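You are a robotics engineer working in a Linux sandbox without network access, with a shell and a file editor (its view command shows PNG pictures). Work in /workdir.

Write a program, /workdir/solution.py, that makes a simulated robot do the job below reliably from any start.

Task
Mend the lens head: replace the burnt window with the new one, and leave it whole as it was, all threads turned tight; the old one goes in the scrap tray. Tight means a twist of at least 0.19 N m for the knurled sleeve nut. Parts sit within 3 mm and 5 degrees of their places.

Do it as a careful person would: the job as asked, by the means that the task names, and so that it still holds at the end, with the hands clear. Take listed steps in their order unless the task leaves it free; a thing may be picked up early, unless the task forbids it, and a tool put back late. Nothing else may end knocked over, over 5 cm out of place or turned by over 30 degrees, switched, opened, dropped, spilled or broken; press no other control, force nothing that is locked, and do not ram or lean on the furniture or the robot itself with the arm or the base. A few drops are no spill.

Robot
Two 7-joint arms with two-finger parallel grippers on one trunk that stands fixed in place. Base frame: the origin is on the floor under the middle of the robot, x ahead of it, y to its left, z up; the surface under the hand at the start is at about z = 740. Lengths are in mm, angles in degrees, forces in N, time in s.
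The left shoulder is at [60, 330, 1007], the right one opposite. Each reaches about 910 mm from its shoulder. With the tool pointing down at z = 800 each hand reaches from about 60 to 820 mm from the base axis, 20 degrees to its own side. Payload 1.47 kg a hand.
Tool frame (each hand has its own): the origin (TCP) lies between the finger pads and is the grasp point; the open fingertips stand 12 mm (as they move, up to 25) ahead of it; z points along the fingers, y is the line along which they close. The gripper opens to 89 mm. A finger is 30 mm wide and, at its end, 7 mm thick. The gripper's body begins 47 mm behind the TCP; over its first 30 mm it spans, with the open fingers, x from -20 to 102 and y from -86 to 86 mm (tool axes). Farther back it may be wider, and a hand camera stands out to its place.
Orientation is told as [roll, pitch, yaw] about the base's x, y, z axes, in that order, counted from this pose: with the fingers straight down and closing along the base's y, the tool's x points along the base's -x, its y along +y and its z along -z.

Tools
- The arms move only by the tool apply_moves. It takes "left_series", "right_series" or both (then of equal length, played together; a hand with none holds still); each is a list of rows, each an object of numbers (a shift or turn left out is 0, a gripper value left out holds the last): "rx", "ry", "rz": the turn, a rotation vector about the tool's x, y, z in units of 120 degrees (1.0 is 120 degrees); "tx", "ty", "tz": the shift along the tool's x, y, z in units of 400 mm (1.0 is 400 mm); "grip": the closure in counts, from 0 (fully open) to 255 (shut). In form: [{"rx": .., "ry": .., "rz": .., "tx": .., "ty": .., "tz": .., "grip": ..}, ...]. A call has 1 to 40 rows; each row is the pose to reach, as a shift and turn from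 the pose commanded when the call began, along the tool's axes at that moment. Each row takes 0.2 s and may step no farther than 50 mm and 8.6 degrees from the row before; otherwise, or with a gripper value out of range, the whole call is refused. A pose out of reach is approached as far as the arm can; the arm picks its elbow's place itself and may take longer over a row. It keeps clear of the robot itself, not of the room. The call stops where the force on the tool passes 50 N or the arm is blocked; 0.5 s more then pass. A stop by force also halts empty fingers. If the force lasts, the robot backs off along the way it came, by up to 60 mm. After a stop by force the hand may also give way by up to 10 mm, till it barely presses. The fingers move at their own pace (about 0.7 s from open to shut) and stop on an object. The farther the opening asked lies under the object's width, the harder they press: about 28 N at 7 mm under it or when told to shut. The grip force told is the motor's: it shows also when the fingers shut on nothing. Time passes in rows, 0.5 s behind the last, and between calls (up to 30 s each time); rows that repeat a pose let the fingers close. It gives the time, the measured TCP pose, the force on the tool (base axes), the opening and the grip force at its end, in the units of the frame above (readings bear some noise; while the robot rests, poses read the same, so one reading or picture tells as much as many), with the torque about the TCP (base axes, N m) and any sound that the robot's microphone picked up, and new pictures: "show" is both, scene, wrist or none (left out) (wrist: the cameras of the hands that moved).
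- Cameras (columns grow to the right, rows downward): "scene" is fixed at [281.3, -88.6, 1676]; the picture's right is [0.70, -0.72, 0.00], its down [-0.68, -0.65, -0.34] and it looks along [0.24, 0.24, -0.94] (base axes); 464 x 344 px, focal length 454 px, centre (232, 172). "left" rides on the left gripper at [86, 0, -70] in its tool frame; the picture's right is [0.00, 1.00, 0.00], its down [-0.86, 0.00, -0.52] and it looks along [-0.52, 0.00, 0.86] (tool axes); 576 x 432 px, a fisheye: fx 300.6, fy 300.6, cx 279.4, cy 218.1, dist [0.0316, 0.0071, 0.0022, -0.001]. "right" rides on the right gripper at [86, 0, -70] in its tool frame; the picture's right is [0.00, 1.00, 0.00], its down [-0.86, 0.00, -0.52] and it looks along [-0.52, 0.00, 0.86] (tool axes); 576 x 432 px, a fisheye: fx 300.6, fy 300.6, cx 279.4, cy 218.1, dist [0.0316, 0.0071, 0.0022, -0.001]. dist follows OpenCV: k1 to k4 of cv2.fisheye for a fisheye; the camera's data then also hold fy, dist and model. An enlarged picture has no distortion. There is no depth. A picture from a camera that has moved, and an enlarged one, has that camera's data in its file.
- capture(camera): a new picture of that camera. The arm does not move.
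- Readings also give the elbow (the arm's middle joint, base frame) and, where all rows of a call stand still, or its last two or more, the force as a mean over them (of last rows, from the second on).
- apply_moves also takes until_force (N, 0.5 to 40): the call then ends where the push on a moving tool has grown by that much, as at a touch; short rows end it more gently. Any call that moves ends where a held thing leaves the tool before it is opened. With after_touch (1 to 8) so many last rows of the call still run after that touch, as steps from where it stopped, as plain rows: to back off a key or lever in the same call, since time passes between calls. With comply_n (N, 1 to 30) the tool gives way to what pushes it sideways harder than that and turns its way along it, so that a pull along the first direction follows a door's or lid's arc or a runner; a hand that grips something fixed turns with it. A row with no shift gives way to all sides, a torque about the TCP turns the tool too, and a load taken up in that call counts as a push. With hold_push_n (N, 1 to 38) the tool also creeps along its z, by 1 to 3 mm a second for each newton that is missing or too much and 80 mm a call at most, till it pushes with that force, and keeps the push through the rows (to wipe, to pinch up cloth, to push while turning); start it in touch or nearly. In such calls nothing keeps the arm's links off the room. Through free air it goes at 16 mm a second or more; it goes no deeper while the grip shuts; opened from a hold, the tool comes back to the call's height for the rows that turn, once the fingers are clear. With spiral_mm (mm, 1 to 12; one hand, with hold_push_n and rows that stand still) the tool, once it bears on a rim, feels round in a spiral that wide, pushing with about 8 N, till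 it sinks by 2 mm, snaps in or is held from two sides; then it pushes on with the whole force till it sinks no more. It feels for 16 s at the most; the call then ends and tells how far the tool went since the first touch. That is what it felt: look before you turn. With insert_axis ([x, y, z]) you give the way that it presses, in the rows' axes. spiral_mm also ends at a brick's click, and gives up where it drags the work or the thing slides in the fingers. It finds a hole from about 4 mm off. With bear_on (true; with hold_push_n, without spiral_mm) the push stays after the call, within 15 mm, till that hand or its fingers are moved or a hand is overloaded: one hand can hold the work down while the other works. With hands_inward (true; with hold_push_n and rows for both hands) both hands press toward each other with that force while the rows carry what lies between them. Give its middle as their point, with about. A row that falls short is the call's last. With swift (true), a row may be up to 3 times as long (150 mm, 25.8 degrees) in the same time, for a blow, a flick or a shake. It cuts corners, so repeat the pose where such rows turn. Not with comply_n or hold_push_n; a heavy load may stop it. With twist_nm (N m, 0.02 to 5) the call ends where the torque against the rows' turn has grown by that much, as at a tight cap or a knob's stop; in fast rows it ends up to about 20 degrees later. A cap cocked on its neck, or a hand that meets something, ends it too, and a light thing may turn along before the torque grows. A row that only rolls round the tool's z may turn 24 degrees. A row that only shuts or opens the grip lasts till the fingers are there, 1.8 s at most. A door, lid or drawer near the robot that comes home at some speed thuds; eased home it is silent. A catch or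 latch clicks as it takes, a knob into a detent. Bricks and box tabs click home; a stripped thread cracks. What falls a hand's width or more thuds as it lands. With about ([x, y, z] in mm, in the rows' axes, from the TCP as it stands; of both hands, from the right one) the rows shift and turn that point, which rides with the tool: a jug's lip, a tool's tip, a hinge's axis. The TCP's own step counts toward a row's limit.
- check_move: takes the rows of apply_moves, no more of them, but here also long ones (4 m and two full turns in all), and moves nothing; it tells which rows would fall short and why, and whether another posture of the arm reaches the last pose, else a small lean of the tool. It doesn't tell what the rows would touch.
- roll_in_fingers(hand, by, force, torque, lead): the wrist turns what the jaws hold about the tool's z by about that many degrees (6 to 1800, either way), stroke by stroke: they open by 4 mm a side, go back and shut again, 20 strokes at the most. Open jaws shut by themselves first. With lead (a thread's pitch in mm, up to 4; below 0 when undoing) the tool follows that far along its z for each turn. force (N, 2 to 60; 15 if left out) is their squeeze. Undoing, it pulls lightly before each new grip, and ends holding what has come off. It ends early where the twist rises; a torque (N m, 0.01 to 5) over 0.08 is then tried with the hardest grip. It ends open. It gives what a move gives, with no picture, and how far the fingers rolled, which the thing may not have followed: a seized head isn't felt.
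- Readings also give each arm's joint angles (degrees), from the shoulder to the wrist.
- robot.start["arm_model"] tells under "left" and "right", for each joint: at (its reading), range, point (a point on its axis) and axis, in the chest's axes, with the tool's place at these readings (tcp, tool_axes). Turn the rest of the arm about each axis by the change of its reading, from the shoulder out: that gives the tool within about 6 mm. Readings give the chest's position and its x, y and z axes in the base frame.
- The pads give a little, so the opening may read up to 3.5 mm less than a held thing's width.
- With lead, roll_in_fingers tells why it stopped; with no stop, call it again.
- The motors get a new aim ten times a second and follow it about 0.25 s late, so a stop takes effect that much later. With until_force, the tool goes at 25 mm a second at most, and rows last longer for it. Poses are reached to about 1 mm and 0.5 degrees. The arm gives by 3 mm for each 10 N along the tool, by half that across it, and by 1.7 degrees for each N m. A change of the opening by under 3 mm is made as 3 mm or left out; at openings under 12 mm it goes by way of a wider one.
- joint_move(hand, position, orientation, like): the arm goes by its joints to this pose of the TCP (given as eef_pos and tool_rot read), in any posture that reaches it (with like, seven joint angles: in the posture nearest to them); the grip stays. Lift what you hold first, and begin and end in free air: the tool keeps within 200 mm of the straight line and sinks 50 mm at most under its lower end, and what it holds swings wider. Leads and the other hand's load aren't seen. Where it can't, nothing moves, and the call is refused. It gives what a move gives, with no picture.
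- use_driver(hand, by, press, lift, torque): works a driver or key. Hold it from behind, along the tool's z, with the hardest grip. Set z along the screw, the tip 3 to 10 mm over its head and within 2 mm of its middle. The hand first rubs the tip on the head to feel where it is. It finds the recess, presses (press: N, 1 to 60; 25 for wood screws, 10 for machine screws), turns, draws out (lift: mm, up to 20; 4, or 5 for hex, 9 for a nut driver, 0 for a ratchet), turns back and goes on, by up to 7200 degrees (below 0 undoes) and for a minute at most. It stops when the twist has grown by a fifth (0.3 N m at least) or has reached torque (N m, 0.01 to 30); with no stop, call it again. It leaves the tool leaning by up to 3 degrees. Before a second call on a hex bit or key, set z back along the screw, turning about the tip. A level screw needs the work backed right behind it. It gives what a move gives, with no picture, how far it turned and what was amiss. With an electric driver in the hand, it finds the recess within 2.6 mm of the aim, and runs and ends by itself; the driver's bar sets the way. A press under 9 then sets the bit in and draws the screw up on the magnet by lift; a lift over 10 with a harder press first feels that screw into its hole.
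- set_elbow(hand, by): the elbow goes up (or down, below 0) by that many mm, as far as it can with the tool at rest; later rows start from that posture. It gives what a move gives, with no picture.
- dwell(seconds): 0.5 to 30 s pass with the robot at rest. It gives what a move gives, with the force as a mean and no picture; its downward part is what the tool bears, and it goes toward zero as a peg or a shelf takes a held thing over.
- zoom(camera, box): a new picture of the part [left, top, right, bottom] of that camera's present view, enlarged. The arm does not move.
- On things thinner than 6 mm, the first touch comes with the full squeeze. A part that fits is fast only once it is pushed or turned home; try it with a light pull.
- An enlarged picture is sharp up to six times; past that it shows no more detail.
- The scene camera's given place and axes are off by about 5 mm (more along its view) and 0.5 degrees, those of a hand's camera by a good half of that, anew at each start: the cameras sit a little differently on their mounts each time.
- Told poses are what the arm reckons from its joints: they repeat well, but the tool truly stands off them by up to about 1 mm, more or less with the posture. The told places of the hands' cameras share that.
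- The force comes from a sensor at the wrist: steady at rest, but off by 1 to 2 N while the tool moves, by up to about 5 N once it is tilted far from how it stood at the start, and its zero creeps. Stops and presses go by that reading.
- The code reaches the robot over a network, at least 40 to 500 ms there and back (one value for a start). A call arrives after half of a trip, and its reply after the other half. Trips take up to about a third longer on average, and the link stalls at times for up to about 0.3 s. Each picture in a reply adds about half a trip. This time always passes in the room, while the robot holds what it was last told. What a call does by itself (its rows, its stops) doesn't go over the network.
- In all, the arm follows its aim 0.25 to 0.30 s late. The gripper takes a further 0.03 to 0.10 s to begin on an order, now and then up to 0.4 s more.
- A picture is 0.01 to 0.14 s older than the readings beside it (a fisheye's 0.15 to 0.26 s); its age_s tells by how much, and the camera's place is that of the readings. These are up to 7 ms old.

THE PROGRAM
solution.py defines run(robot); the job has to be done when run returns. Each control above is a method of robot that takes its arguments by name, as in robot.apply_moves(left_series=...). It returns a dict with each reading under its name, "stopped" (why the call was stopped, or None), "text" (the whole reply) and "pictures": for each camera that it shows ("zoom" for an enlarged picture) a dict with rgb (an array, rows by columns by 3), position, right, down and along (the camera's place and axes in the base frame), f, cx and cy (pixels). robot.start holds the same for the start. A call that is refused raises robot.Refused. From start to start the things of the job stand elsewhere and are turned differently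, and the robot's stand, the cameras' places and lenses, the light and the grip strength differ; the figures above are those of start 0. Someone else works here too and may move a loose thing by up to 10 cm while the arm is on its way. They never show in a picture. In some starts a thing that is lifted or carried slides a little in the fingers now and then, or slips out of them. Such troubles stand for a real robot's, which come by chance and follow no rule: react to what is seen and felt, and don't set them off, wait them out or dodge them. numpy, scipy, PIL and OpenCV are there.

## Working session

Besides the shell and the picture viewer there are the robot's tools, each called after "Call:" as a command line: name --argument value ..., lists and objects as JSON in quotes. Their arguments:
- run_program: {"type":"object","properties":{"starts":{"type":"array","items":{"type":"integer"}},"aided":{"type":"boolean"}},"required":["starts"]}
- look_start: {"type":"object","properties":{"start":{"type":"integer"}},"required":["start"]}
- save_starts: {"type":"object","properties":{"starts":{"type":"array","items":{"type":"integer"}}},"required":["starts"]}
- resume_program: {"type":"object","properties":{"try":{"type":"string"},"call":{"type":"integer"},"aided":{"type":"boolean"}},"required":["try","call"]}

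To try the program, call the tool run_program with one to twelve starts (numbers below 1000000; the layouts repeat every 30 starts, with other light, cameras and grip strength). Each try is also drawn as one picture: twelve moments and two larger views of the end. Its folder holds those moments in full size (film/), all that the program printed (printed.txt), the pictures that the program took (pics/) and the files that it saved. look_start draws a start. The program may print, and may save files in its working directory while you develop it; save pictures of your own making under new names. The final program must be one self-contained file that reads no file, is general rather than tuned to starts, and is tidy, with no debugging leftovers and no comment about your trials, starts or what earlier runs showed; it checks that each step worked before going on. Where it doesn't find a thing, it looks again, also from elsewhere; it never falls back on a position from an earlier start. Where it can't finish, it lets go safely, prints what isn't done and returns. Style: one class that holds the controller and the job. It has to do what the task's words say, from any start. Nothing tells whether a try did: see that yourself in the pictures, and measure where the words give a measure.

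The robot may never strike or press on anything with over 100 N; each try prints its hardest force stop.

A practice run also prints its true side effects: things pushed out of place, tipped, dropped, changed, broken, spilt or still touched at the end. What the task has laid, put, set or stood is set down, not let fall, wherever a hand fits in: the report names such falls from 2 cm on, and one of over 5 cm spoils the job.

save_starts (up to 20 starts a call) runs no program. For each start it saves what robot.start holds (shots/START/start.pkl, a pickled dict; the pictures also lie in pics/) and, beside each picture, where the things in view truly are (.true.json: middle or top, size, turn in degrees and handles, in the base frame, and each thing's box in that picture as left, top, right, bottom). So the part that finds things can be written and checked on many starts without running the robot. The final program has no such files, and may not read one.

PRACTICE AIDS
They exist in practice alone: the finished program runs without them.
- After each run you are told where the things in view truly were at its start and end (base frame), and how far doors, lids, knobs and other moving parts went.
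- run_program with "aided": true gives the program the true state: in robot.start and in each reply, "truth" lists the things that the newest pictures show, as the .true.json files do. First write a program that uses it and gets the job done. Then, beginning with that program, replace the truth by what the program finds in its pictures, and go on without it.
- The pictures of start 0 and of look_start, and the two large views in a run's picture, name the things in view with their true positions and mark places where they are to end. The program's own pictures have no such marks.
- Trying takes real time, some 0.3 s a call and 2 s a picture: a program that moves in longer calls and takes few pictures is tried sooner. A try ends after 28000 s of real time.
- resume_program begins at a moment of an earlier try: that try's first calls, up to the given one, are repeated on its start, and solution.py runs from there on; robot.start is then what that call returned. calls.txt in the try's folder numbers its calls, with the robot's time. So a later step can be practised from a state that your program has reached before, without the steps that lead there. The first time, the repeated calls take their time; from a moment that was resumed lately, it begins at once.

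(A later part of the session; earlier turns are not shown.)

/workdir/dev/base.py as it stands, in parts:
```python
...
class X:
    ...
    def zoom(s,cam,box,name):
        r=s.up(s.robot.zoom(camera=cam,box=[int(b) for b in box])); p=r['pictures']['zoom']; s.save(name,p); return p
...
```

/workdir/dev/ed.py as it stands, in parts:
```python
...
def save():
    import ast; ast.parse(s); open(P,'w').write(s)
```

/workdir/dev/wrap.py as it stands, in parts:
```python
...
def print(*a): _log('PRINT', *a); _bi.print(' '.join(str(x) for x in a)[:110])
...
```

```bash
cd /workdir; sed -n 960,1451p dev/mender.py
```

```text
        """The load in the base frame, or as it would hang about the TCP in another rotation."""
        position, rotation = self.pose(hand) if rotation is None else (np.zeros(3), rotation)
        return self.body(self.load.parts, position + rotation @ self.load.foot, rotation @ self.load.axis)

    def note_load(self, hand, body):
        position, rotation = self.pose(hand)
        self.load = self.body(body.parts, (body.foot - position) @ rotation, body.axis @ rotation)

    def check_load(self, hand):
        """Sees how the load sits in the fingers now."""
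        body = self.watch(hand, self.held(hand), 6, lean=9)
        if not body:
            raise RuntimeError(f'the {NAME[self.load.parts[0]]} is not in the fingers as it was')
        self.note_load(hand, body)

    def grip_place(self, body, grasp):
        """Where the TCP goes to take a body, so that the fingers stay off the ground at the pick and the set-down."""
        middle = self.centre(body) if grasp.endwise else body.foot + body.axis * WAIST[body.parts[0]]
        around, tip = (self.hull(body) - middle) @ grasp.rotation, fingertip(grasp.width)
        spots = np.insert(lattice((15, 15), (0.5, 0.5)) + (0, tip - 15), 1, 0, axis=1)
        merit = np.minimum(np.minimum(15 - abs(spots[:, 0]), tip - spots[:, 2]), grasp.depth)
        merit += 0.01 * (spots[:, 2] - abs(spots[:, 0] - grasp.aside))
        for down in -grasp.rotation[2], -attitude(0, grasp.final_pitch)[2]:
            merit[15 * abs(down[0]) + tip * down[2] - spots @ down > (around @ down).max() - 2.8] -= 100
        return middle - grasp.rotation @ spots[merit.argmax()]

    def approaches(self, hand, body):
        """The ways to take a body, each with the pitch in which to set it down again and the tilt that is then left."""
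        tilt = angle_between(body.axis, UP)
        if min(tilt, 180 - tilt) < 8:
            yaws = [(self.easy_yaw(hand) + step, False) for step in range(0, 360, 10)]
        else:
            yaws = [(heading(body.axis) + step + skew, step % 180 > 0)
                    for step in (0, 180, 90, 270)[:4 if abs(tilt - 90) < 8 else 2] for skew in (0, -4, 4)]
        for yaw, endwise in yaws:
            yield yaw, endwise, 0, 0, tilt
            for pitch in () if tilt < 20 or endwise else (0, -25, 65):
                axis = body.axis @ attitude(yaw, pitch)
                left, final_pitch = min((angle_between(attitude(0, final) @ axis, UP), final)
                                        for final in range(-25, 66, 5))
                if final_pitch != pitch and (left < 55 or abs(left - 90) < 10 and tilt > 150):
                    yield yaw, endwise, pitch, final_pitch, left

    def plan_grasp(self, hand, body):
        """The clearest way within reach to take a body and bring it nearest to upright."""
        model, obstacles, grasps = self.model(body.parts), self.obstacles(body.parts), []
        for yaw, endwise, pitch, final_pitch, tilt in self.approaches(hand, body):
            for depth, aside, unease in (12, 0, 0), (4, 0, 24), (8, -7, 30), (8, 7, 30):
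                grasp = Record(rotation=attitude(yaw, pitch), final_pitch=final_pitch, endwise=endwise, depth=depth,
                               aside=aside, width=model.height if endwise else 2 * model.radius)
                position = self.grip_place(body, grasp)
                rotation, tip = grasp.rotation, fingertip(grasp.width)
                cost = 0.6 * tilt + 0.25 * abs(pitch) + unease + 0.05 * abs(wrap(yaw - self.easy_yaw(hand)))
                cost += 0.5 * max(abs(self.roll_for(hand, position, rotation)[1]) - 150, 0)
                cost += 2 * max(12 - self.clearance(self.backdrop, position, rotation, grasp.width + 16, 25), 0)
                room = 15
                for slack in (8, 16):
                    opening = grasp.width + slack
                    room = min(room, self.clearance(obstacles, position, rotation, opening, tip))
                    if room > 1.5:
                        grasps.append(Record(**vars(grasp), opening=opening, cost=cost + 60 / room + 16 - slack))
        beyond, barred = [], [line for place, line in self.foiled if apart(place, self.centre(body)) < 12]
        for grasp in sorted(grasps, key=lambda grasp: grasp.cost):
            if any(abs(line @ grasp.rotation[:, 1]) > 0.95 for line in barred):
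                continue
            if not any(np.allclose(grasp.rotation, rotation, atol=0.15) for rotation in beyond):
                if self.reaches(hand, self.grip_place(body, grasp), grasp.rotation):
                    return grasp
                beyond.append(grasp.rotation)
        return None

    def behold(self, hand, body, cover=()):
        """A body as it lies now, even if it is loose and has tipped over."""
        seen = self.watch(hand, body, 12, 5, cover)
        if not seen and body.parts in self.loose and len(body.parts) == 1:
            place, support = self.centre(body), self.hull(body)[:, 2].min()
            others = [other for other in self.known_bodies() if other.parts != body.parts]
            seen = self.identify(self.look(hand, place, 62), body.parts[0], place, support, others)
        if not seen:
            raise RuntimeError(f'the {NAME[body.parts[0]]} is not where it was')
        points = self.hull(seen)
        seen.foot[2] += np.clip((self.ground(points, -8) - points[:, 2]).max(), 0, 4)
        return seen

    def line_up(self, hand, body):
        """Brings the open fingers over a body till it is seen at rest; gives the grasp and the body as it lies."""
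        for _ in range(4):
            grasp = self.plan_grasp(hand, body)
            if not grasp:
                raise RuntimeError(f'the {hand} hand finds no way to take the {NAME[body.parts[0]]}')
            planned, cover = body, self.enclosed(body.parts[-1]) if body.parts[-1] in self.stack else []
            for looks in range(4):
                hover = self.grip_place(body, grasp) + UP * (np.ptp(self.hull(body)[:, 2]) + (20 if cover else 10))
                if not looks or np.linalg.norm(hover - self.pose(hand)[0]) > 2.5:
                    self.travel(hand, hover, grasp.rotation)
                self.open_to(hand, grasp.opening)
                before, body = body, self.behold(hand, body, cover)
                if apart(body.foot, planned.foot) > 7 or angle_between(body.axis, planned.axis) > 4:
                    break
                if looks and np.linalg.norm(body.foot - before.foot) < 1:
                    return grasp, body
        raise RuntimeError(f'the {NAME[body.parts[0]]} does not keep still')

    def close_in(self, hand, body, grasp):
        """Lowers the open fingers round a body and shuts them on it. A barred closing line is not tried again."""
        position, rotation = self.grip_place(body, grasp), self.pose(hand)[1]
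        if self.move(hand, position, pace=5, until_force=5):
            self.foiled.append((self.centre(body), rotation[:, 1]))
            raise RuntimeError(f'the fingers met something on the way to the {NAME[body.parts[0]]}')
        self.settle(hand, position, rotation)
        self.shut_on(hand, grasp.width)

    def draw_off(self, hand, body, rise=8):
        """Lifts a gripped body without ever pulling hard; tells whether it came."""
        position = self.pose(hand)[0]
        goal = position + UP * rise
        self.note_load(hand, body)
        while self.move(hand, goal, pace=3, until_force=8):
            if self.pose(hand)[0][2] < position[2] + 1.5:
                self.load = None
                return False
            position = self.pose(hand)[0]
            goal[:2] = position[:2]
        self.loose.pop(body.parts, None)
        if body.parts == self.askew:
            self.askew = None
        self.stack = tuple(part for part in self.stack if part not in body.parts)
        return True

    def pick(self, hand, body):
        if hand not in self.calibrated:
            self.calibrate(hand)
        grasp, body = self.line_up(hand, body)
        self.close_in(hand, body, grasp)
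        if not self.draw_off(hand, body):
            raise RuntimeError(f'the {NAME[body.parts[0]]} is stuck')
        return grasp

    def squared(self, rotation):
        """The rotation near this one that holds a nearly upright load quite upright."""
        axis = rotation @ self.load.axis
        tilt = angle_between(axis, UP)
        if 0.8 < tilt < 35 and rotation[2, 2] < -0.95:
            return turn(unit(np.cross(axis, UP)), tilt) @ rotation
        return rotation

    def resting(self, hand, place, rotation):
        """Where the TCP is when the load, in this rotation, rests on a place."""
        hanging = self.held(hand, rotation)
        return place - np.r_[self.centre(hanging)[:2], self.hull(hanging)[:, 2].min()]

    def free_place(self, hand, pitch):
        """A bare place near the head, and a rotation in which the hand has room there, also to tip up a lying load."""
        obstacles = np.vstack([self.obstacles(), self.backdrop])
        standing = np.vstack([obstacles[obstacles[:, 2] > self.board_height + 12][::2], *self.blocked])
        places = self.cells(self.board_height)[::3, ::3][self.inland[::3, ::3] > 38]
        room = np.array([apart(standing, place).min() for place in places])
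        cost = apart(places, self.head) + 0.3 * (places - self.head)[:, 0] + 3 * np.maximum(65 - room, 0)
        cost += 0.5 * np.maximum(apart(places, SHOULDER['right']) - 480, 0) + 1000 * (room < 42)
        for body in self.loose.values():
            cost += 2 * np.maximum(150 - apart(places, self.centre(body)), 0) * (body.axis[2] < 0.98)
        yaw, gap = self.easy_yaw(hand) if pitch <= 0 else 100 * SIDE[hand], self.gap(hand)
        for _ in range(12):
            place = places[cost.argmin()]
            if cost.min() > 1000:
                break
            cost[apart(places, place) < 35] = np.inf
            for step in 0, 30, 60, -30, 90, -60, 120, 150, 180, 210:
                rotation = attitude(yaw + step * SIDE[hand], pitch)
                poses, axis = [(self.resting(hand, place, rotation), rotation)], rotation @ self.load.axis
                if abs(axis[2]) < 0.5:
                    poses.append((place + UP * 35, attitude(heading(-axis))))
                roomy = all(self.clearance(obstacles, *pose, gap + 16, fingertip(gap)) > 14 for pose in poses)
                if roomy and self.reaches(hand, *poses[0]):
                    return place, rotation
        raise RuntimeError('there is no free place on the board')

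    def set_down(self, hand, place, rotation, doubt=5):
        """Lowers the load on a place till it touches, lets go and rises."""
        rotation = self.squared(rotation)
        position = self.resting(hand, place, rotation)
        self.travel(hand, position + UP * (doubt + 28), rotation)
        touched = self.move(hand, position + UP * doubt, pace=5, until_force=5)
        if touched and self.pose(hand)[0][2] > position[2] + doubt + 6:
            self.blocked.append(place + UP * 20)
            self.move(hand, position + UP * (doubt + 45))
            raise RuntimeError('something is in the way where the part was to go')
        if not touched and not self.move(hand, position - UP * (doubt + 3), pace=2, until_force=3.5):
            raise RuntimeError('the part touched nothing where it was to go')
        body = self.held(hand)
        self.let_go(hand)
        self.loose[body.parts] = body

    def let_go(self, hand):
        """Opens the fingers and draws them up clear of what they held."""
        rise = np.ptp(self.hull(self.held(hand))[:, 2]) + 14 if self.load else 60
        self.open_to(hand, min(self.gap(hand) + 15, 88))
        self.load = None
        self.move(hand, self.pose(hand)[0] + UP * rise, pace=15)

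    def park(self, hand, pitch=0):
        """Sets the load down on a free place and sees how it came to rest."""
        parts = self.load.parts
        place, rotation = self.free_place(hand, pitch)
        self.travel(hand, self.resting(hand, place, rotation) + UP * 34, rotation)
        self.check_load(hand)
        self.set_down(hand, place, rotation)
        self.loose[parts] = self.behold(hand, self.loose[parts])

    def taker(self, body):
        """The hand that can take a body, if there is one."""
        return next((hand for hand in self.hands_for(body.foot) if self.plan_grasp(hand, body)), None)

    def make_room(self, body):
        """Puts by the parts that lie on a body or keep the fingers from it; gives the hand that can then take it."""
        centre = self.centre(body)
        for other in sorted(self.loose.values(), key=lambda other: apart(self.centre(other), centre)):
            distance = apart(self.centre(other), centre)
            if other.parts == body.parts or self.in_tray(other) or distance > 140:
                continue
            if distance < 35 and self.centre(other)[2] > centre[2] or not self.taker(body):
                hand = self.taker(other)
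                if hand:
                    self.park(hand, self.pick(hand, other).final_pitch)
        hand = self.taker(body)
        if not hand:
            if body.parts in self.loose and body.parts != self.askew:
                self.drag_clear(self.hands_for(body.foot)[0], body)
            raise RuntimeError(f'no hand found a way to take the {NAME[body.parts[0]]} where it lay')
        return hand

    def drag_clear(self, hand, body):
        """Draws a body a little way into the open, with the fingertips on its top; never toward an edge nearby."""
        points, obstacles = self.hull(body), np.vstack([self.obstacles(body.parts), self.backdrop])
        standing = obstacles[obstacles[:, 2] > points[:, 2].min() + 6]
        position = points[points[:, 2] > points[:, 2].max() - 2].mean(0) + UP * fingertip(10)
        shifts = [35 * turn(UP, way)[:, 0] for way in range(0, 360, 15)]
        shifts = [shift for shift in shifts if self.ground(position + shift, -25) >= self.board_height
                  or apart(position + shift, self.head) < apart(position, self.head) - 12]
        rotations = [attitude(self.easy_yaw(hand) + step) for step in range(0, 360, 15)]
        room = [min(self.clearance(obstacles, position, rotation, 10, 35), 15) for rotation in rotations]
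        if not shifts or max(room) < 3:
            return
        self.travel(hand, position + UP * 25, rotations[np.argmax(room)])
        self.open_to(hand, 10)
        if self.move(hand, position - UP * 6, pace=2, until_force=2):
            shift = max(shifts, key=lambda shift: apart(standing, self.centre(body) + shift).min())
            self.move(hand, self.pose(hand)[0] + shift, pace=2, hold_push_n=4)
        self.move(hand, self.pose(hand)[0] + UP * 40, pace=10)

    def put_by(self, body):
        """Moves a body to a free place on the board, tipping it toward upright on the way."""
        hand = self.make_room(body)
        self.park(hand, self.pick(hand, body).final_pitch)

    # ------------------------------------------------------------------ the job

    def unscrew(self):
        """Turns the nut off its thread and puts it by. If it binds at the thread's start, it is turned on a little."""
        hand = 'right'
        grasp, nut = self.line_up(hand, self.top)
        seat, tip = self.seated(('nut',)).foot[2], self.hull(self.seated(('nozzle',)))[:, 2].max()
        self.tight = False
        self.roll(hand, STROKE / 2 - self.wound(hand))
        self.close_in(hand, nut, grasp)
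        undone = nut.foot[2] - seat
        for _ in range(14):
            if self.screw(hand, -STROKE, twist_nm=0.15 if undone > THREAD_LENGTH / 2 else 1):
                self.regrip(hand, 0, grasp)
                self.screw(hand, 90, twist_nm=0.15)
            else:
                undone = min(undone + STROKE / 360 * THREAD_PITCH, THREAD_LENGTH)
                nut.foot = np.r_[self.pose(hand)[0][:2], seat + undone]
                if undone > THREAD_LENGTH - 0.6 and self.draw_off(hand, nut, tip + 12 - nut.foot[2]):
                    return self.park(hand)
            self.regrip(hand, STROKE / 2, grasp)
        raise RuntimeError('the sleeve nut does not come off')

    def screw(self, hand, degrees, press=0.0, **options):
        """Turns the gripped nut, following its thread; tells whether the twist ended the turn."""
        return self.roll(hand, degrees, degrees / 360 * THREAD_PITCH + press, **options)

    def regrip(self, hand, wound, grasp):
        """Takes the nut anew with the wrist turned back, at the place to which the last grip has drawn the hand."""
        position = self.pose(hand)[0]
        self.open_to(hand, grasp.width + 11)
        position[2] = self.pose(hand)[0][2]
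        self.roll(hand, wound - self.wound(hand))
        self.settle(hand, position, attitude(yaw_of(self.pose(hand)[1])))
        self.shut_on(hand, grasp.width)

    def screw_tight(self):
        """Turns the nut down its thread till the twist shows that it is tight."""
        hand = 'right'
        grasp, nut = self.line_up(hand, self.top)
        remaining = (nut.foot[2] - self.seated(('nut',)).foot[2]) * 360 / THREAD_PITCH
        self.roll(hand, -STROKE / 2 - self.wound(hand))
        zero = self.twist(hand)
        self.close_in(hand, nut, grasp)
        for stroke in range(9):
            if stroke:
                self.regrip(hand, -STROKE / 2, grasp)
            remaining -= STROKE
            if self.screw(hand, STROKE, 0 if stroke else 0.8, pace=23.5 if remaining > 180 else 8, twist_nm=0.15):
                break
        for _ in range(40):
            if self.twist(hand) - zero > TIGHT:
                self.tight = True
                break
            if self.wound(hand) > STROKE / 2 + 10:
                self.regrip(hand, STROKE / 4, grasp)
            self.roll(hand, 2)
        self.let_go(hand)
        self.inspect(hand)
        proud = self.top.parts == ('nut',) and self.top.foot[2] > self.seated(('nut',)).foot[2] + THREAD_LENGTH / 2
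        if not self.tight or self.stack[-1] != 'nut' or proud:
            self.tight = False
            if proud:
                self.unscrew()
            raise RuntimeError('the sleeve nut did not run down tight')

    def twist(self, hand):
        """The torque that resists a tightening turn."""
        return -float(np.dot(self.readings[hand + '_ft_torque'], self.pose(hand)[1][:, 2]))

    def scrap(self):
        """Carries the burnt window to the tray and sets it down there."""
        if self.tray is None:
            raise RuntimeError('the scrap tray is not to be seen')
        body = self.place_of('burnt') or self.seated(('burnt',))
        hand = min(SIDE, key=lambda hand: apart(self.tray.floor, SHOULDER[hand]))
        if body.parts in self.loose:
            self.make_room(body)
            if body.axis[2] < 0.98 or hand not in self.hands_for(body.foot) or not self.plan_grasp(hand, body):
                return self.put_by(body)
        self.pick(hand, body)
        for _ in range(4):
            expected = self.tray.floor
            self.travel(hand, self.resting(hand, expected + UP * 75, self.home(hand)), self.home(hand))
            if not self.map_tray(self.look(hand), [self.held(hand)]):
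                raise RuntimeError('the scrap tray is not where it was')
            if apart(self.tray.floor, expected) < 4:
                break
        self.check_load(hand)
        self.set_down(hand, self.tray.floor, self.home(hand))
        self.move(hand, self.pose(hand)[0] + UP * 50)
        body = self.watch(hand, self.loose[('burnt',)], lean=5)
        if not (body and self.map_tray(self.look(hand)) and self.in_tray(body)):
            raise RuntimeError('the burnt window is not seen in the tray')
        self.loose[body.parts], self.scrapped = body, True

    def split(self, pair):
        """Takes the nozzle off a ring on which it may not sit rightly."""
        self.forget(PAIR)
        self.loose[('ring',)] = self.body(('ring',), pair.foot, pair.axis)
        self.loose[('nozzle',)] = self.body(('nozzle',), pair.foot + pair.axis * RISE['ring'], pair.axis)
        self.put_by(self.loose[('nozzle',)])

    def fit_on(self, part):
        """Fetches a part and lowers it onto its seat on the head."""
        body = self.place_of(part)
        if not body:
            raise RuntimeError(f'the {NAME[part]} is not to be found')
        if body.parts == PAIR and (4 < angle_between(body.axis, UP) < 45 or self.troubles_with('ring')):
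            return self.split(body)
        if body.axis[2] < 0.98:
            return self.put_by(body)
        hand = self.make_room(body)
        if part == 'new':
            self.window = part
        self.pick(hand, body)
        for _ in range(3):
            if self.lower_onto_head(hand):
                break
        else:
            raise RuntimeError(f'the {NAME[part]} does not go onto its seat')
        self.let_go(hand)
        self.stack = self.chain(body.parts[-1])
        self.inspect(hand)
        if self.stack[-1] != body.parts[-1]:
            raise RuntimeError(f'the {NAME[part]} does not sit in its place')

    def lower_onto_head(self, hand):
        """Lines the load up over the head by sight and lowers it by touch; tells whether it reached its seat."""
        stack, rotation = self.body(self.stack, self.head), self.home(hand)
        above = self.hull(stack)[:, 2].max() + 12
        for _ in range(4):
            rotation = self.squared(rotation)
            self.travel(hand, np.r_[self.head[:2], above] - rotation @ self.load.foot, rotation)
            self.check_load(hand)
            stack = self.watch(hand, stack, 12, 0.3, [self.held(hand)])
            if not stack:
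                raise RuntimeError('the lens head is not where it was')
            self.head = np.r_[stack.foot[:2], np.clip(stack.foot[2], self.board_height - 3, self.board_height + 3)]
            if apart(self.held(hand).foot, stack.foot) < 2 and angle_between(self.held(hand).axis, UP) < 1.5:
                break
        seat = self.seated(self.load.parts).foot + UP * (THREAD_LENGTH if self.load.parts == ('nut',) else 0)
        position = seat - self.pose(hand)[1] @ self.load.foot
        hover = position + UP * (above - 8 - seat[2])
        self.settle(hand, hover, rotation)
        home = position[2] + (3 if self.load.parts == ('nut',) else 2)
        self.move(hand, position - UP * 4, pace=2.5, until_force=4)
        if self.pose(hand)[0][2] >= home:
            self.call('apply_moves', **{hand + '_series': [{'tz': 0.0}] * 2}, hold_push_n=6, spiral_mm=4)
        if self.pose(hand)[0][2] < home:
            return True
        self.move(hand, hover, pace=5)
        return False

    def troubles_with(self, part):
        return sum(NAME[part] in text for text in self.troubles)

    def next_step(self):
        """Does the one thing that the state of the work calls for; tells whether any was left."""
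        top, burnt = self.stack[-1], self.place_of('burnt')
        if burnt and self.in_tray(burnt) and not self.scrapped:
            self.scrapped, self.fell_in = self.fell_in or not self.taker(burnt), True
        if self.askew:
            self.put_by(self.loose[self.askew])
            self.inspect('right')
        elif 'burnt' in self.stack and top == 'nut':
            self.unscrew()
        elif 'burnt' in self.stack and top != 'burnt':
            self.put_by(self.seated(self.stack[3:]))
        elif top == 'burnt' or burnt and not self.scrapped and (self.tight or self.troubles_with('burnt') < 3):
            self.scrap()
        elif top != 'nut':
            self.fit_on({'neck': 'new', 'new': 'ring', 'ring': 'nozzle', 'nozzle': 'nut'}[top])
        elif not self.tight:
            self.screw_tight()
        elif not self.scrapped:
            raise RuntimeError('the burnt window is not to be found')
        else:
            return False
        return True

    def empty_hand(self):
        """Sets down what the working hand still holds, and opens it. A load that has sunk in it may rest already."""
        hand = self.hand
        if hand is None:
            return
        self.call('dwell', seconds=1)
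        if self.load and self.gap(hand) < self.grip - 4:
            self.load.foot[2] += 15
            if self.gap(hand) < 8 or self.move(hand, self.pose(hand)[0] - UP * 5, pace=2, until_force=3):
                self.load = None
        if self.load:
            self.set_down(hand, *self.free_place(hand, 0), doubt=22)
        else:
            if self.readings[hand + '_finger_force'] > 5:
                self.open_to(hand, min(self.gap(hand) + 15, 88))
            position = self.pose(hand)[0]
            self.move(hand, np.r_[position[:2], max(position[2], self.board_height + 200)], pace=20)
            self.open_to(hand, 70)

    def run(self):
        sure = False
        for _ in range(60):
            try:
                if not sure:
                    self.empty_hand()
                    for hand in SIDE:
                        self.retire(hand)
                    self.take_stock()
                    sure = True
                if not self.next_step():
                    break
            except Exception as trouble:
                print('Taking stock again:', trouble)
                sure = False
                self.troubles.append(str(trouble))
                if len(self.troubles) > 20 or self.troubles[-4:].count(str(trouble)) == 4:
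                    break
        self.finish()

    def finish(self):
        """Clears the hands and tells what, if anything, is not done."""
        for step in self.empty_hand, lambda: self.retire(self.hand or 'right'):
            try:
                step()
            except Exception as trouble:
                print('While clearing the hands:', trouble)
        goals = {'the burnt window is not in the scrap tray': self.scrapped,
                 'the new window is not in the head': 'new' in self.stack,
                 'the head is not whole': self.stack[-1] == 'nut',
                 'the sleeve nut is not tightened on the new window': self.tight}
        undone = [text for text, done in goals.items() if not done]
        print('Not done: ' + '; '.join(undone) if undone else 'The lens head is mended.')


def run(robot):
    Mender(robot).run()
```

```bash
cd /workdir; sed -n 1,112p runs/037_start439/calls.txt | cut -c1-220
```

```text
1 1.6 s apply_moves
2 4.1 s apply_moves
3 8.0 s apply_moves
4 9.7 s apply_moves
5 12.8 s apply_moves
6 13.2 s capture
7 14.3 s zoom
8 16.8 s apply_moves
9 17.3 s zoom
10 20.1 s apply_moves
11 20.4 s zoom
12 23.1 s apply_moves
13 23.4 s zoom
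14 25.3 s apply_moves
15 26.8 s apply_moves
16 29.0 s apply_moves
17 32.6 s apply_moves
18 34.1 s apply_moves
19 37.0 s apply_moves
20 38.4 s apply_moves
21 38.8 s zoom
22 41.4 s apply_moves
23 41.8 s capture
24 43.2 s zoom
25 44.5 s check_move
26 46.5 s apply_moves
27 47.8 s apply_moves
28 49.1 s apply_moves
29 49.5 s zoom
30 50.3 s zoom
31 54.1 s apply_moves
32 58.3 s apply_moves
33 60.6 s apply_moves
34 64.3 s apply_moves
35 66.1 s apply_moves
36 69.9 s apply_moves
37 71.2 s apply_moves
38 73.1 s apply_moves
39 76.9 s apply_moves
40 78.2 s apply_moves
41 82.0 s apply_moves
42 83.8 s apply_moves
43 87.5 s apply_moves
44 88.8 s apply_moves
45 92.5 s apply_moves
46 94.4 s apply_moves
47 98.2 s apply_moves
48 99.5 s apply_moves
49 103.3 s apply_moves
50 105.1 s apply_moves
51 108.9 s apply_moves
52 111.5 s apply_moves
53 116.6 s apply_moves
54 117.1 s check_move
55 118.5 s apply_moves
56 120.8 s apply_moves
57 123.2 s apply_moves
58 123.7 s zoom
59 124.4 s zoom
60 128.0 s apply_moves
61 129.8 s apply_moves
62 132.1 s apply_moves
63 134.2 s apply_moves
64 135.7 s apply_moves
65 137.6 s dwell
66 138.2 s check_move
67 140.2 s apply_moves
68 142.2 s apply_moves
69 144.3 s apply_moves
70 146.7 s apply_moves
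71 149.4 s apply_moves
72 150.7 s apply_moves
73 152.8 s apply_moves
74 154.1 s apply_moves
75 155.7 s apply_moves
76 158.8 s apply_moves
77 161.0 s joint_move
78 163.9 s apply_moves
79 164.3 s zoom
80 170.3 s apply_moves
81 170.8 s capture
82 172.1 s zoom
83 173.2 s zoom
84 174.3 s zoom
85 179.7 s check_move
86 181.8 s apply_moves
87 182.2 s capture
88 185.1 s apply_moves
89 185.4 s check_move
90 188.3 s apply_moves
91 188.7 s capture
92 192.0 s apply_moves
93 192.4 s check_move
94 194.9 s apply_moves
95 195.3 s capture
96 196.4 s zoom
97 198.0 s check_move
98 200.7 s apply_moves
99 202.6 s apply_moves
100 202.9 s capture
101 203.9 s check_move
102 206.3 s apply_moves
103 209.1 s apply_moves
104 209.5 s capture
105 211.6 s apply_moves
106 211.9 s check_move
107 213.8 s apply_moves
108 214.3 s capture
109 217.5 s apply_moves
110 217.9 s zoom
111 220.4 s apply_moves
112 220.8 s zoom
```

```bash
cd /workdir; python - <<'EOF'
from PIL import Image
import glob
fs=['036_zoom','037_zoom','077_zoom','078_zoom','103_zoom','106_right']
ims=[Image.open(f'runs/037_start439/pics/{f}.png').convert('RGB') for f in fs]
W=600
out=Image.new('RGB',(W*3,W*2))
for i,im in enumerate(ims):
    s=W/max(im.size); im=im.resize((int(im.size[0]*s),int(im.size[1]*s)))
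    out.paste(im,((i%3)*W,(i//3)*W))
out.save('pics/show.png')
EOF
ls runs/037_start439/film
```

```text
00_0s.png
01_25s.png
02_50s.png
03_77s.png
04_98s.png
05_128s.png
06_170s.png
07_214s.png
08_268s.png
09_337s.png
10_416s.png
11_503s.png
```

View /workdir/pics/show.png

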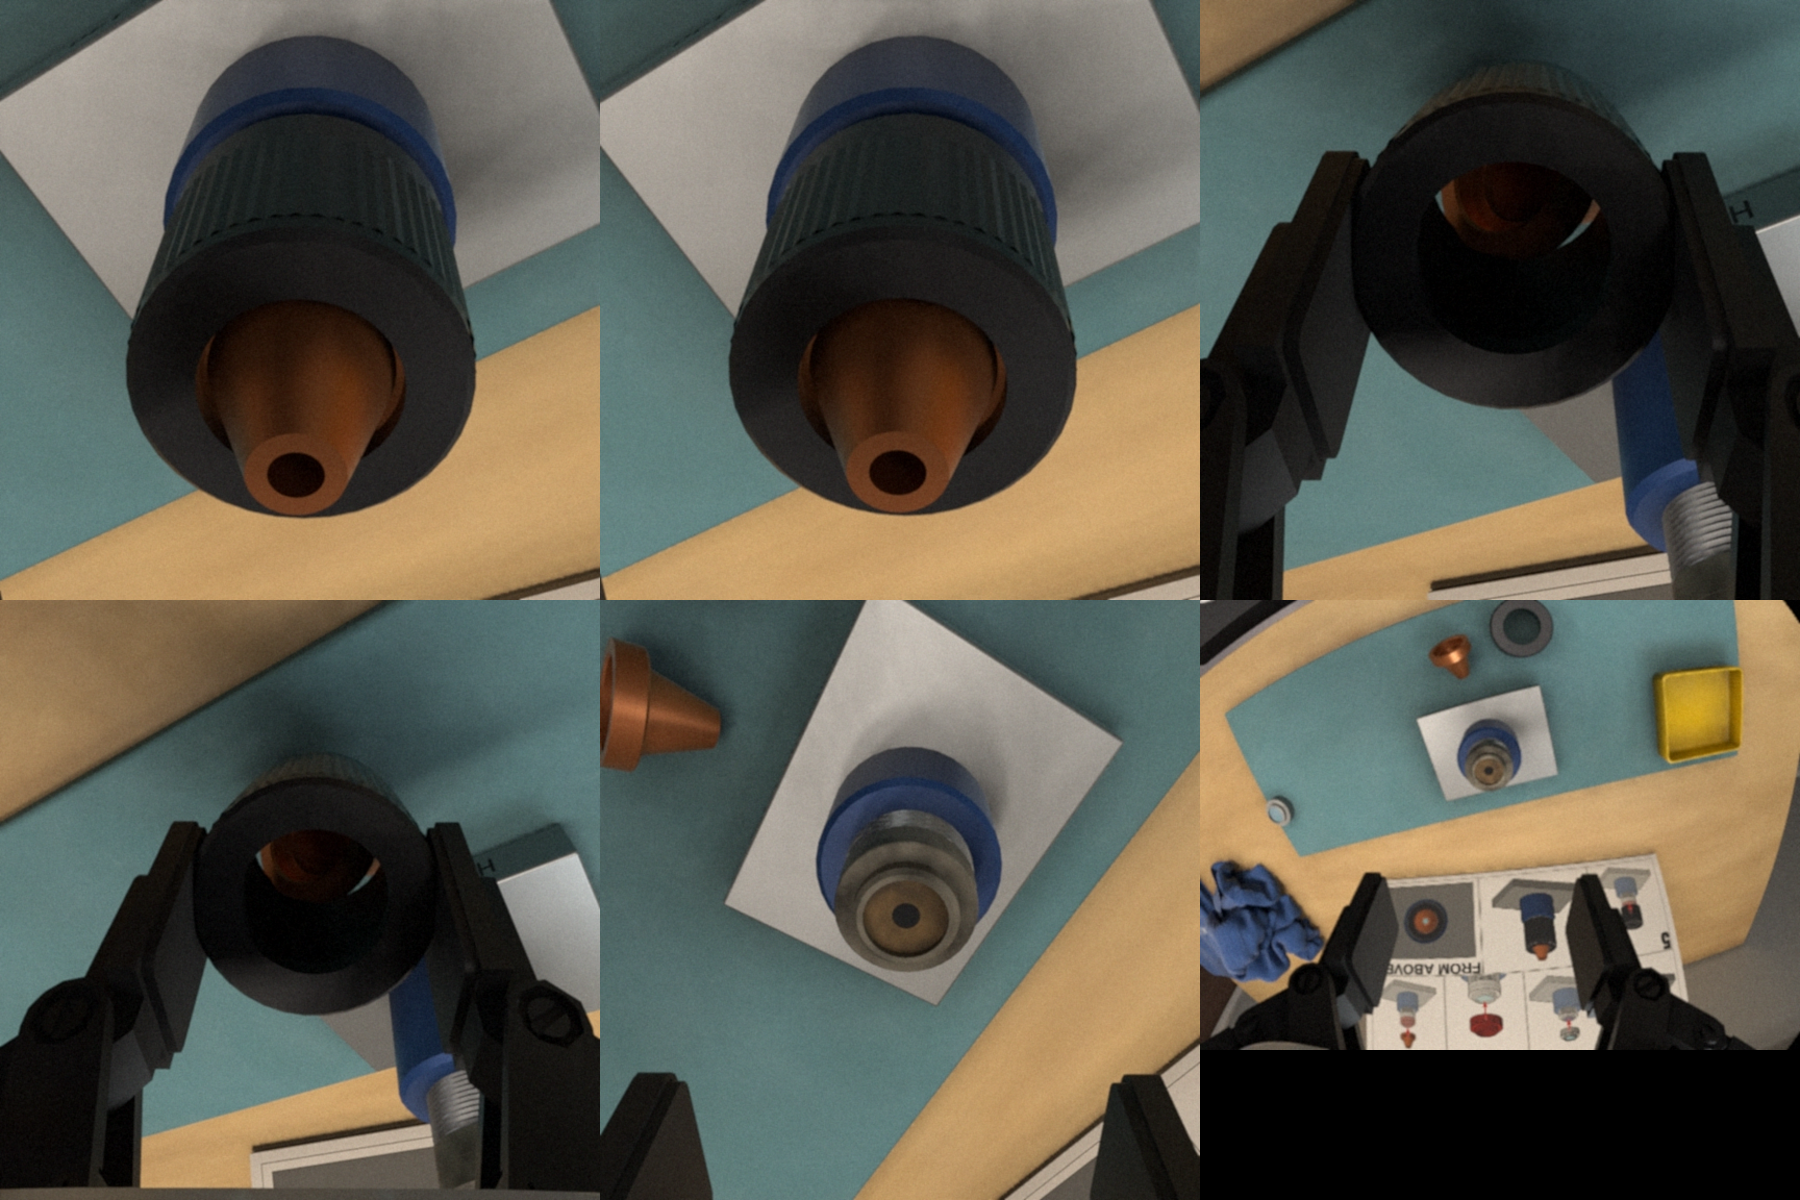

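```bash
cd /workdir; cat > dev/probe439.py <<'EOF'
import numpy as np
def show(tag, r):
    print(tag, {k: r[k] for k in r if k.startswith('right_') and 'joint' not in k}, r.get('time_s'), r.get('stopped'))
    for t in r.get('truth', []) or []:
        print('   ', {k: t[k] for k in t if k != 'box'} if isinstance(t, dict) else t)
def run(robot):
    show('start', robot.start)
    print(robot.start.get('text'))
    show('cap', robot.capture(camera='right'))
    robot.zoom(camera='right', box=[160, 60, 400, 300])
    show('scene', robot.capture(camera='scene'))
EOF
cp dev/probe439.py solution.py; cat dev/build.sh; cat dev/lg.sh
```

```text
#!/bin/bash
# build.sh [scenario file]
cd /workdir/dev; python - "$@" <<'PY'
import sys,ast
w=open('wrap.py').read()
if len(sys.argv)>1: w=w.replace('#SCENARIO',open(sys.argv[1]).read())
s=open('mender.py').read()+w; ast.parse(s); open('../solution.py','w').write(s)
PY
#!/bin/bash
# lg.sh run from to [grep-pattern] [width]
sed -n "$2,$3p" /workdir/runs/$1/log.txt | grep -E "${4:-.}" | sed -E "s/\['stopped in (row [0-9]+).*: the (force|torque).*'\]/STOP \1/; s/ truetilt / tt/g; s/ colour / /; s/ least.*//; s/ cpu [0-9.]+//; s/ +/ /g" | cut -c1-${5:-200}
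```

Call:
resume_program --try "037_start439" --call 53 --aided true

```text
start 439: the program ran to its end; ended at 119 s after 3 calls; force stops 0; side effects: lh nut is still touched; picture: runs/038_start439/film.png
truly, at the start (base frame, mm): new window middle [418.0, -367.0, 761.0], turned 93.0 degrees; copper nozzle middle [417.0, -70.0, 868.0], turned -90.0 degrees; knurled sleeve nut middle [417.0, -70.0, 840.0], turned -90.0 degrees; scrap tray top [427.0, 175.0, 756.0], turned -90.0 degrees; scrap tray middle [427.0, 175.0, 766.0], turned -90.0 degrees; lens head middle [417.0, -70.0, 791.0], turned -90.0 degrees; teal kit board middle [382.0, -70.0, 746.0], turned -90.0 degrees; blue t-shirt middle [594.0, -571.0, 786.0], its own corners (two of the hem, then the upper outer ends) [[636.0, -473.0, 742.0], [618.0, -505.0, 741.0], [554.0, -474.0, 771.0], [568.0, -475.0, 744.0]], the middle of its top edge [572.0, -629.0, 819.0], 12% lying open; lens head leaflet middle [696.0, -98.0, 873.0], turned -98.0 degrees
truly, at the end (base frame, mm): new window middle [418.0, -367.0, 761.0], turned 93.0 degrees; air ring middle [417.0, -70.0, 847.0], turned -90.0 degrees; copper nozzle middle [417.0, -70.0, 868.0], turned -90.0 degrees; knurled sleeve nut middle [417.0, -69.0, 906.0], turned -35.0 degrees; burnt window middle [417.0, -70.0, 834.0], turned -90.0 degrees; scrap tray top [427.0, 175.0, 756.0], turned -90.0 degrees; lens head middle [417.0, -70.0, 791.0], turned -90.0 degrees; teal kit board middle [382.0, -70.0, 746.0], turned -90.0 degrees; lens head leaflet middle [696.0, -98.0, 873.0], turned -98.0 degrees; scrap tray middle [427.0, 175.0, 766.0], turned -90.0 degrees
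8.0], 'size': [41.0, 41.0, 36.0], 'yaw': -90.0, 'tilt': 0, 'foot_top_z': [850.0, 886.0]}
    {'name': 'knurled sleeve nut', 'centre': [417.0, -69.0, 906.0], 'size': [54.0, 54.0, 51.0], 'yaw': -35.0, 'tilt': 0, 'foot_top_z': [881.0, 932.0]}
    {'name': 'burnt window', 'centre': [417.0, -70.0, 834.0], 'size': [41.0, 41.0, 19.0], 'yaw': -90.0, 'tilt': 0, 'foot_top_z': [825.0, 844.0]}
    {'name': 'scrap tray', 'top': [427.0, 175.0, 756.0], 'size': [96.0, 86.0], 'yaw': -90.0}
    {'name': 'lens head', 'centre': [417.0, -70.0, 791.0], 'size': [130.0, 100.0, 79.0], 'yaw': -90.0, 'tilt': 0, 'foot_top_z': [752.0, 831.0]}
    {'name': 'teal kit board', 'centre': [382.0, -70.0, 746.0], 'size': [640.0, 235.0, 12.0], 'yaw': -90.0, 'tilt': 0, 'foot_top_z': [740.0, 752.0]}
    {'name': 'lens head leaflet', 'centre': [696.0, -98.0, 873.0], 'size': [420.0, 193.0, 265.0], 'yaw': -98.0, 'tilt': 0, 'foot_top_z': [740.0, 1005.0]}
    {'name': 'scrap tray', 'centre': [427.0, 175.0, 766.0], 'size': [110.0, 100.0, 28.0], 'yaw': -90.0, 'tilt': 0, 'foot_top_z': [752.0, 780.0]}
scene {} None None
    {'name': 'new window', 'centre': [418.0, -367.0, 761.0], 'size': [41.0, 41.0, 19.0], 'yaw': 93.0, 'tilt': 0, 'foot_top_z': [752.0, 771.0]}
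    {'name': 'air ring', 'centre': [417.0, -70.0, 847.0], 'size': [41.0, 41.0, 18.0], 'yaw': -90.0, 'tilt': 0, 'foot_top_z': [838.0, 856.0]}
    {'name': 'copper nozzle', 'centre': [417.0, -70.0, 868.0], 'size': [41.0, 41.0, 36.0], 'yaw': -90.0, 'tilt': 0, 'foot_top_z': [850.0, 886.0]}
    {'name': 'knurled sleeve nut', 'centre': [417.0, -69.0, 906.0], 'size': [54.0, 54.0, 51.0], 'yaw': -35.0, 'tilt': 0, 'foot_top_z': [881.0, 932.0]}
    {'name': 'burnt window', 'centre': [417.0, -70.0, 834.0], 'size': [41.0, 41.0, 19.0], 'yaw': -90.0, 'tilt': 0, 'foot_top_z': [825.0, 844.0]}
    {'name': 'scrap tray', 'top': [427.0, 175.0, 756.0], 'size': [96.0, 86.0], 'yaw': -90.0}
    {'name': 'lens head', 'centre': [417.0, -70.0, 791.0], 'size': [130.0, 100.0, 79.0], 'yaw': -90.0, 'tilt': 0, 'foot_top_z': [752.0, 831.0]}
    {'name': 'teal kit board', 'centre': [382.0, -70.0, 746.0], 'size': [640.0, 235.0, 12.0], 'yaw': -90.0, 'tilt': 0, 'foot_top_z': [740.0, 752.0]}
    {'name': 'lens head leaflet', 'centre': [696.0, -98.0, 873.0], 'size': [420.0, 193.0, 265.0], 'yaw': -98.0, 'tilt': 0, 'foot_top_z': [740.0, 1005.0]}
    {'name': 'scrap tray', 'centre': [427.0, 175.0, 766.0], 'size': [110.0, 100.0, 28.0], 'yaw': -90.0, 'tilt': 0, 'foot_top_z': [752.0, 780.0]}
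```

```bash
cd /workdir; grep -v "^    " runs/038_start439/printed.txt | cut -c1-900; ls runs/038_start439/pics; cp dev/mender.py solution.py
```

```text
start {'right_eef_pos': [417.2, -69.5, 934.7], 'right_tool_rot': [0.1, 0.1, 10.3], 'right_ft_force': [0.1, -0.2, -1.3], 'right_ft_torque': [0.04, 0.0, 0.0], 'right_finger_gap': 52.4, 'right_finger_force': 20.9, 'right_elbow': [81.1, -296.1, 1302.2]} 116.6 None
time_s: 116.6
left_eef_pos: [330.2, 380.3, 1062.7]
left_tool_rot: [0.0, 0.0, 49.8]
left_ft_force: [-0.1, 0.1, -0.1]
left_ft_torque: [-0.01, -0.01, -0.01]
left_finger_gap: 88.8
left_finger_force: 0.1
left_joint angles: [46.6, -54.2, -34.3, 133.7, -27.3, 94.5, -107.7]
left_elbow: [-64.2, 504.9, 1214.0]
right_eef_pos: [417.2, -69.5, 934.7]
right_tool_rot: [0.1, 0.1, 10.3]
right_ft_force: [0.1, -0.2, -1.3]
right_ft_torque: [0.04, 0.0, 0.0]
right_finger_gap: 52.4
right_finger_force: 20.9
right_joint angles: [-8.8, -4.3, 44.1, 125.9, 3.7, 57.3, -157.1]
right_elbow: [81.1, -296.1, 1302.2]
right joints allow a turn about the tool's z of: [360.0, -20.0]
chest position: [-0.1, -0.1, 1006.9]
chest axes: [[1.0, 0.0, 0.0], [0.0, 1.0, 0.0], [0.0, 0.0, 1.0]]
cap {} None None
scene {} None None
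073_right.json
073_right.png
074_zoom.json
074_zoom.png
076_scene.json
076_scene.png
```

```bash
cd /workdir; cp dev/probe439.py solution.py
```

```text
(no output)
```

Call:
resume_program --try "037_start439" --call 52 --aided true

```text
start 439: the program ran to its end; ended at 113 s after 3 calls; force stops 0; side effects: lh nut is still touched; picture: runs/039_start439/film.png
truly, at the start (base frame, mm): new window middle [418.0, -367.0, 761.0], turned 93.0 degrees; copper nozzle middle [417.0, -70.0, 868.0], turned -90.0 degrees; knurled sleeve nut middle [417.0, -70.0, 840.0], turned -90.0 degrees; scrap tray top [427.0, 175.0, 756.0], turned -90.0 degrees; scrap tray middle [427.0, 175.0, 766.0], turned -90.0 degrees; lens head middle [417.0, -70.0, 791.0], turned -90.0 degrees; teal kit board middle [382.0, -70.0, 746.0], turned -90.0 degrees; blue t-shirt middle [594.0, -571.0, 786.0], its own corners (two of the hem, then the upper outer ends) [[636.0, -473.0, 742.0], [618.0, -505.0, 741.0], [554.0, -474.0, 771.0], [568.0, -475.0, 744.0]], the middle of its top edge [572.0, -629.0, 819.0], 12% lying open; lens head leaflet middle [696.0, -98.0, 873.0], turned -98.0 degrees
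truly, at the end (base frame, mm): new window middle [418.0, -367.0, 761.0], turned 93.0 degrees; copper nozzle middle [417.0, -70.0, 868.0], turned -90.0 degrees; knurled sleeve nut middle [417.0, -70.0, 846.0], turned -35.0 degrees; scrap tray top [427.0, 175.0, 756.0], turned -90.0 degrees; lens head middle [417.0, -70.0, 791.0], turned -90.0 degrees; teal kit board middle [382.0, -70.0, 746.0], turned -90.0 degrees; scrap tray middle [427.0, 175.0, 766.0], turned -90.0 degrees; lens head leaflet middle [696.0, -98.0, 873.0], turned -98.0 degrees
[[1.0, 0.0, 0.0], [0.0, 1.0, 0.0], [0.0, 0.0, 1.0]]
stopped in row 9 (right hand): the force on the tool changed by as much as was asked; the commanded pose now lies on the row's line, as far along as the tool got
cap {} None None
    {'name': 'new window', 'centre': [418.0, -367.0, 761.0], 'size': [41.0, 41.0, 19.0], 'yaw': 93.0, 'tilt': 0, 'foot_top_z': [752.0, 771.0]}
    {'name': 'copper nozzle', 'centre': [417.0, -70.0, 868.0], 'size': [41.0, 41.0, 36.0], 'yaw': -90.0, 'tilt': 0, 'foot_top_z': [850.0, 886.0]}
    {'name': 'knurled sleeve nut', 'centre': [417.0, -70.0, 846.0], 'size': [54.0, 54.0, 51.0], 'yaw': -35.0, 'tilt': 0, 'foot_top_z': [821.0, 872.0]}
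    {'name': 'scrap tray', 'top': [427.0, 175.0, 756.0], 'size': [96.0, 86.0], 'yaw': -90.0}
    {'name': 'lens head', 'centre': [417.0, -70.0, 791.0], 'size': [130.0, 100.0, 79.0], 'yaw': -90.0, 'tilt': 0, 'foot_top_z': [752.0, 831.0]}
    {'name': 'teal kit board', 'centre': [382.0, -70.0, 746.0], 'size': [640.0, 235.0, 12.0], 'yaw': -90.0, 'tilt': 0, 'foot_top_z': [740.0, 752.0]}
    {'name': 'scrap tray', 'centre': [427.0, 175.0, 766.0], 'size': [110.0, 100.0, 28.0], 'yaw': -90.0, 'tilt': 0, 'foot_top_z': [752.0, 780.0]}
    {'name': 'lens head leaflet', 'centre': [696.0, -98.0, 873.0], 'size': [420.0, 193.0, 265.0], 'yaw': -98.0, 'tilt': 0, 'foot_top_z': [740.0, 1005.0]}
scene {} None None
    {'name': 'new window', 'centre': [418.0, -367.0, 761.0], 'size': [41.0, 41.0, 19.0], 'yaw': 93.0, 'tilt': 0, 'foot_top_z': [752.0, 771.0]}
    {'name': 'copper nozzle', 'centre': [417.0, -70.0, 868.0], 'size': [41.0, 41.0, 36.0], 'yaw': -90.0, 'tilt': 0, 'foot_top_z': [850.0, 886.0]}
    {'name': 'knurled sleeve nut', 'centre': [417.0, -70.0, 846.0], 'size': [54.0, 54.0, 51.0], 'yaw': -35.0, 'tilt': 0, 'foot_top_z': [821.0, 872.0]}
    {'name': 'scrap tray', 'top': [427.0, 175.0, 756.0], 'size': [96.0, 86.0], 'yaw': -90.0}
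    {'name': 'lens head', 'centre': [417.0, -70.0, 791.0], 'size': [130.0, 100.0, 79.0], 'yaw': -90.0, 'tilt': 0, 'foot_top_z': [752.0, 831.0]}
    {'name': 'teal kit board', 'centre': [382.0, -70.0, 746.0], 'size': [640.0, 235.0, 12.0], 'yaw': -90.0, 'tilt': 0, 'foot_top_z': [740.0, 752.0]}
    {'name': 'scrap tray', 'centre': [427.0, 175.0, 766.0], 'size': [110.0, 100.0, 28.0], 'yaw': -90.0, 'tilt': 0, 'foot_top_z': [752.0, 780.0]}
    {'name': 'lens head leaflet', 'centre': [696.0, -98.0, 873.0], 'size': [420.0, 193.0, 265.0], 'yaw': -98.0, 'tilt': 0, 'foot_top_z': [740.0, 1005.0]}
```

Call:
resume_program --try "037_start439" --call 51 --aided true

```text
start 439: the program ran to its end; ended at 111 s after 3 calls; force stops 0; side effects: lh nut is still touched; picture: runs/040_start439/film.png
truly, at the start (base frame, mm): new window middle [418.0, -367.0, 761.0], turned 93.0 degrees; copper nozzle middle [417.0, -70.0, 868.0], turned -90.0 degrees; knurled sleeve nut middle [417.0, -70.0, 840.0], turned -90.0 degrees; scrap tray top [427.0, 175.0, 756.0], turned -90.0 degrees; scrap tray middle [427.0, 175.0, 766.0], turned -90.0 degrees; lens head middle [417.0, -70.0, 791.0], turned -90.0 degrees; teal kit board middle [382.0, -70.0, 746.0], turned -90.0 degrees; blue t-shirt middle [594.0, -571.0, 786.0], its own corners (two of the hem, then the upper outer ends) [[636.0, -473.0, 742.0], [618.0, -505.0, 741.0], [554.0, -474.0, 771.0], [568.0, -475.0, 744.0]], the middle of its top edge [572.0, -629.0, 819.0], 12% lying open; lens head leaflet middle [696.0, -98.0, 873.0], turned -98.0 degrees
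truly, at the end (base frame, mm): new window middle [418.0, -367.0, 761.0], turned 93.0 degrees; copper nozzle middle [417.0, -70.0, 868.0], turned -90.0 degrees; knurled sleeve nut middle [417.0, -69.0, 847.0], turned -38.0 degrees; scrap tray top [427.0, 175.0, 756.0], turned -90.0 degrees; lens head middle [417.0, -70.0, 791.0], turned -90.0 degrees; teal kit board middle [382.0, -70.0, 746.0], turned -90.0 degrees; scrap tray middle [427.0, 175.0, 766.0], turned -90.0 degrees; lens head leaflet middle [696.0, -98.0, 873.0], turned -98.0 degrees
.5, -150.2]
right_elbow: [129.1, -303.1, 1295.2]
right joints allow a turn about the tool's z of: [320.0, -20.0]
chest position: [-0.1, -0.1, 1006.9]
chest axes: [[1.0, 0.0, 0.0], [0.0, 1.0, 0.0], [0.0, 0.0, 1.0]]
cap {} None None
    {'name': 'new window', 'centre': [418.0, -367.0, 761.0], 'size': [41.0, 41.0, 19.0], 'yaw': 93.0, 'tilt': 0, 'foot_top_z': [752.0, 771.0]}
    {'name': 'copper nozzle', 'centre': [417.0, -70.0, 868.0], 'size': [41.0, 41.0, 36.0], 'yaw': -90.0, 'tilt': 0, 'foot_top_z': [850.0, 886.0]}
    {'name': 'knurled sleeve nut', 'centre': [417.0, -69.0, 847.0], 'size': [54.0, 54.0, 51.0], 'yaw': -38.0, 'tilt': 0, 'foot_top_z': [821.0, 872.0]}
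    {'name': 'scrap tray', 'top': [427.0, 175.0, 756.0], 'size': [96.0, 86.0], 'yaw': -90.0}
    {'name': 'lens head', 'centre': [417.0, -70.0, 791.0], 'size': [130.0, 100.0, 79.0], 'yaw': -90.0, 'tilt': 0, 'foot_top_z': [752.0, 831.0]}
    {'name': 'teal kit board', 'centre': [382.0, -70.0, 746.0], 'size': [640.0, 235.0, 12.0], 'yaw': -90.0, 'tilt': 0, 'foot_top_z': [740.0, 752.0]}
    {'name': 'scrap tray', 'centre': [427.0, 175.0, 766.0], 'size': [110.0, 100.0, 28.0], 'yaw': -90.0, 'tilt': 0, 'foot_top_z': [752.0, 780.0]}
    {'name': 'lens head leaflet', 'centre': [696.0, -98.0, 873.0], 'size': [420.0, 193.0, 265.0], 'yaw': -98.0, 'tilt': 0, 'foot_top_z': [740.0, 1005.0]}
scene {} None None
    {'name': 'new window', 'centre': [418.0, -367.0, 761.0], 'size': [41.0, 41.0, 19.0], 'yaw': 93.0, 'tilt': 0, 'foot_top_z': [752.0, 771.0]}
    {'name': 'copper nozzle', 'centre': [417.0, -70.0, 868.0], 'size': [41.0, 41.0, 36.0], 'yaw': -90.0, 'tilt': 0, 'foot_top_z': [850.0, 886.0]}
    {'name': 'knurled sleeve nut', 'centre': [417.0, -69.0, 847.0], 'size': [54.0, 54.0, 51.0], 'yaw': -38.0, 'tilt': 0, 'foot_top_z': [821.0, 872.0]}
    {'name': 'scrap tray', 'top': [427.0, 175.0, 756.0], 'size': [96.0, 86.0], 'yaw': -90.0}
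    {'name': 'lens head', 'centre': [417.0, -70.0, 791.0], 'size': [130.0, 100.0, 79.0], 'yaw': -90.0, 'tilt': 0, 'foot_top_z': [752.0, 831.0]}
    {'name': 'teal kit board', 'centre': [382.0, -70.0, 746.0], 'size': [640.0, 235.0, 12.0], 'yaw': -90.0, 'tilt': 0, 'foot_top_z': [740.0, 752.0]}
    {'name': 'scrap tray', 'centre': [427.0, 175.0, 766.0], 'size': [110.0, 100.0, 28.0], 'yaw': -90.0, 'tilt': 0, 'foot_top_z': [752.0, 780.0]}
    {'name': 'lens head leaflet', 'centre': [696.0, -98.0, 873.0], 'size': [420.0, 193.0, 265.0], 'yaw': -98.0, 'tilt': 0, 'foot_top_z': [740.0, 1005.0]}
```

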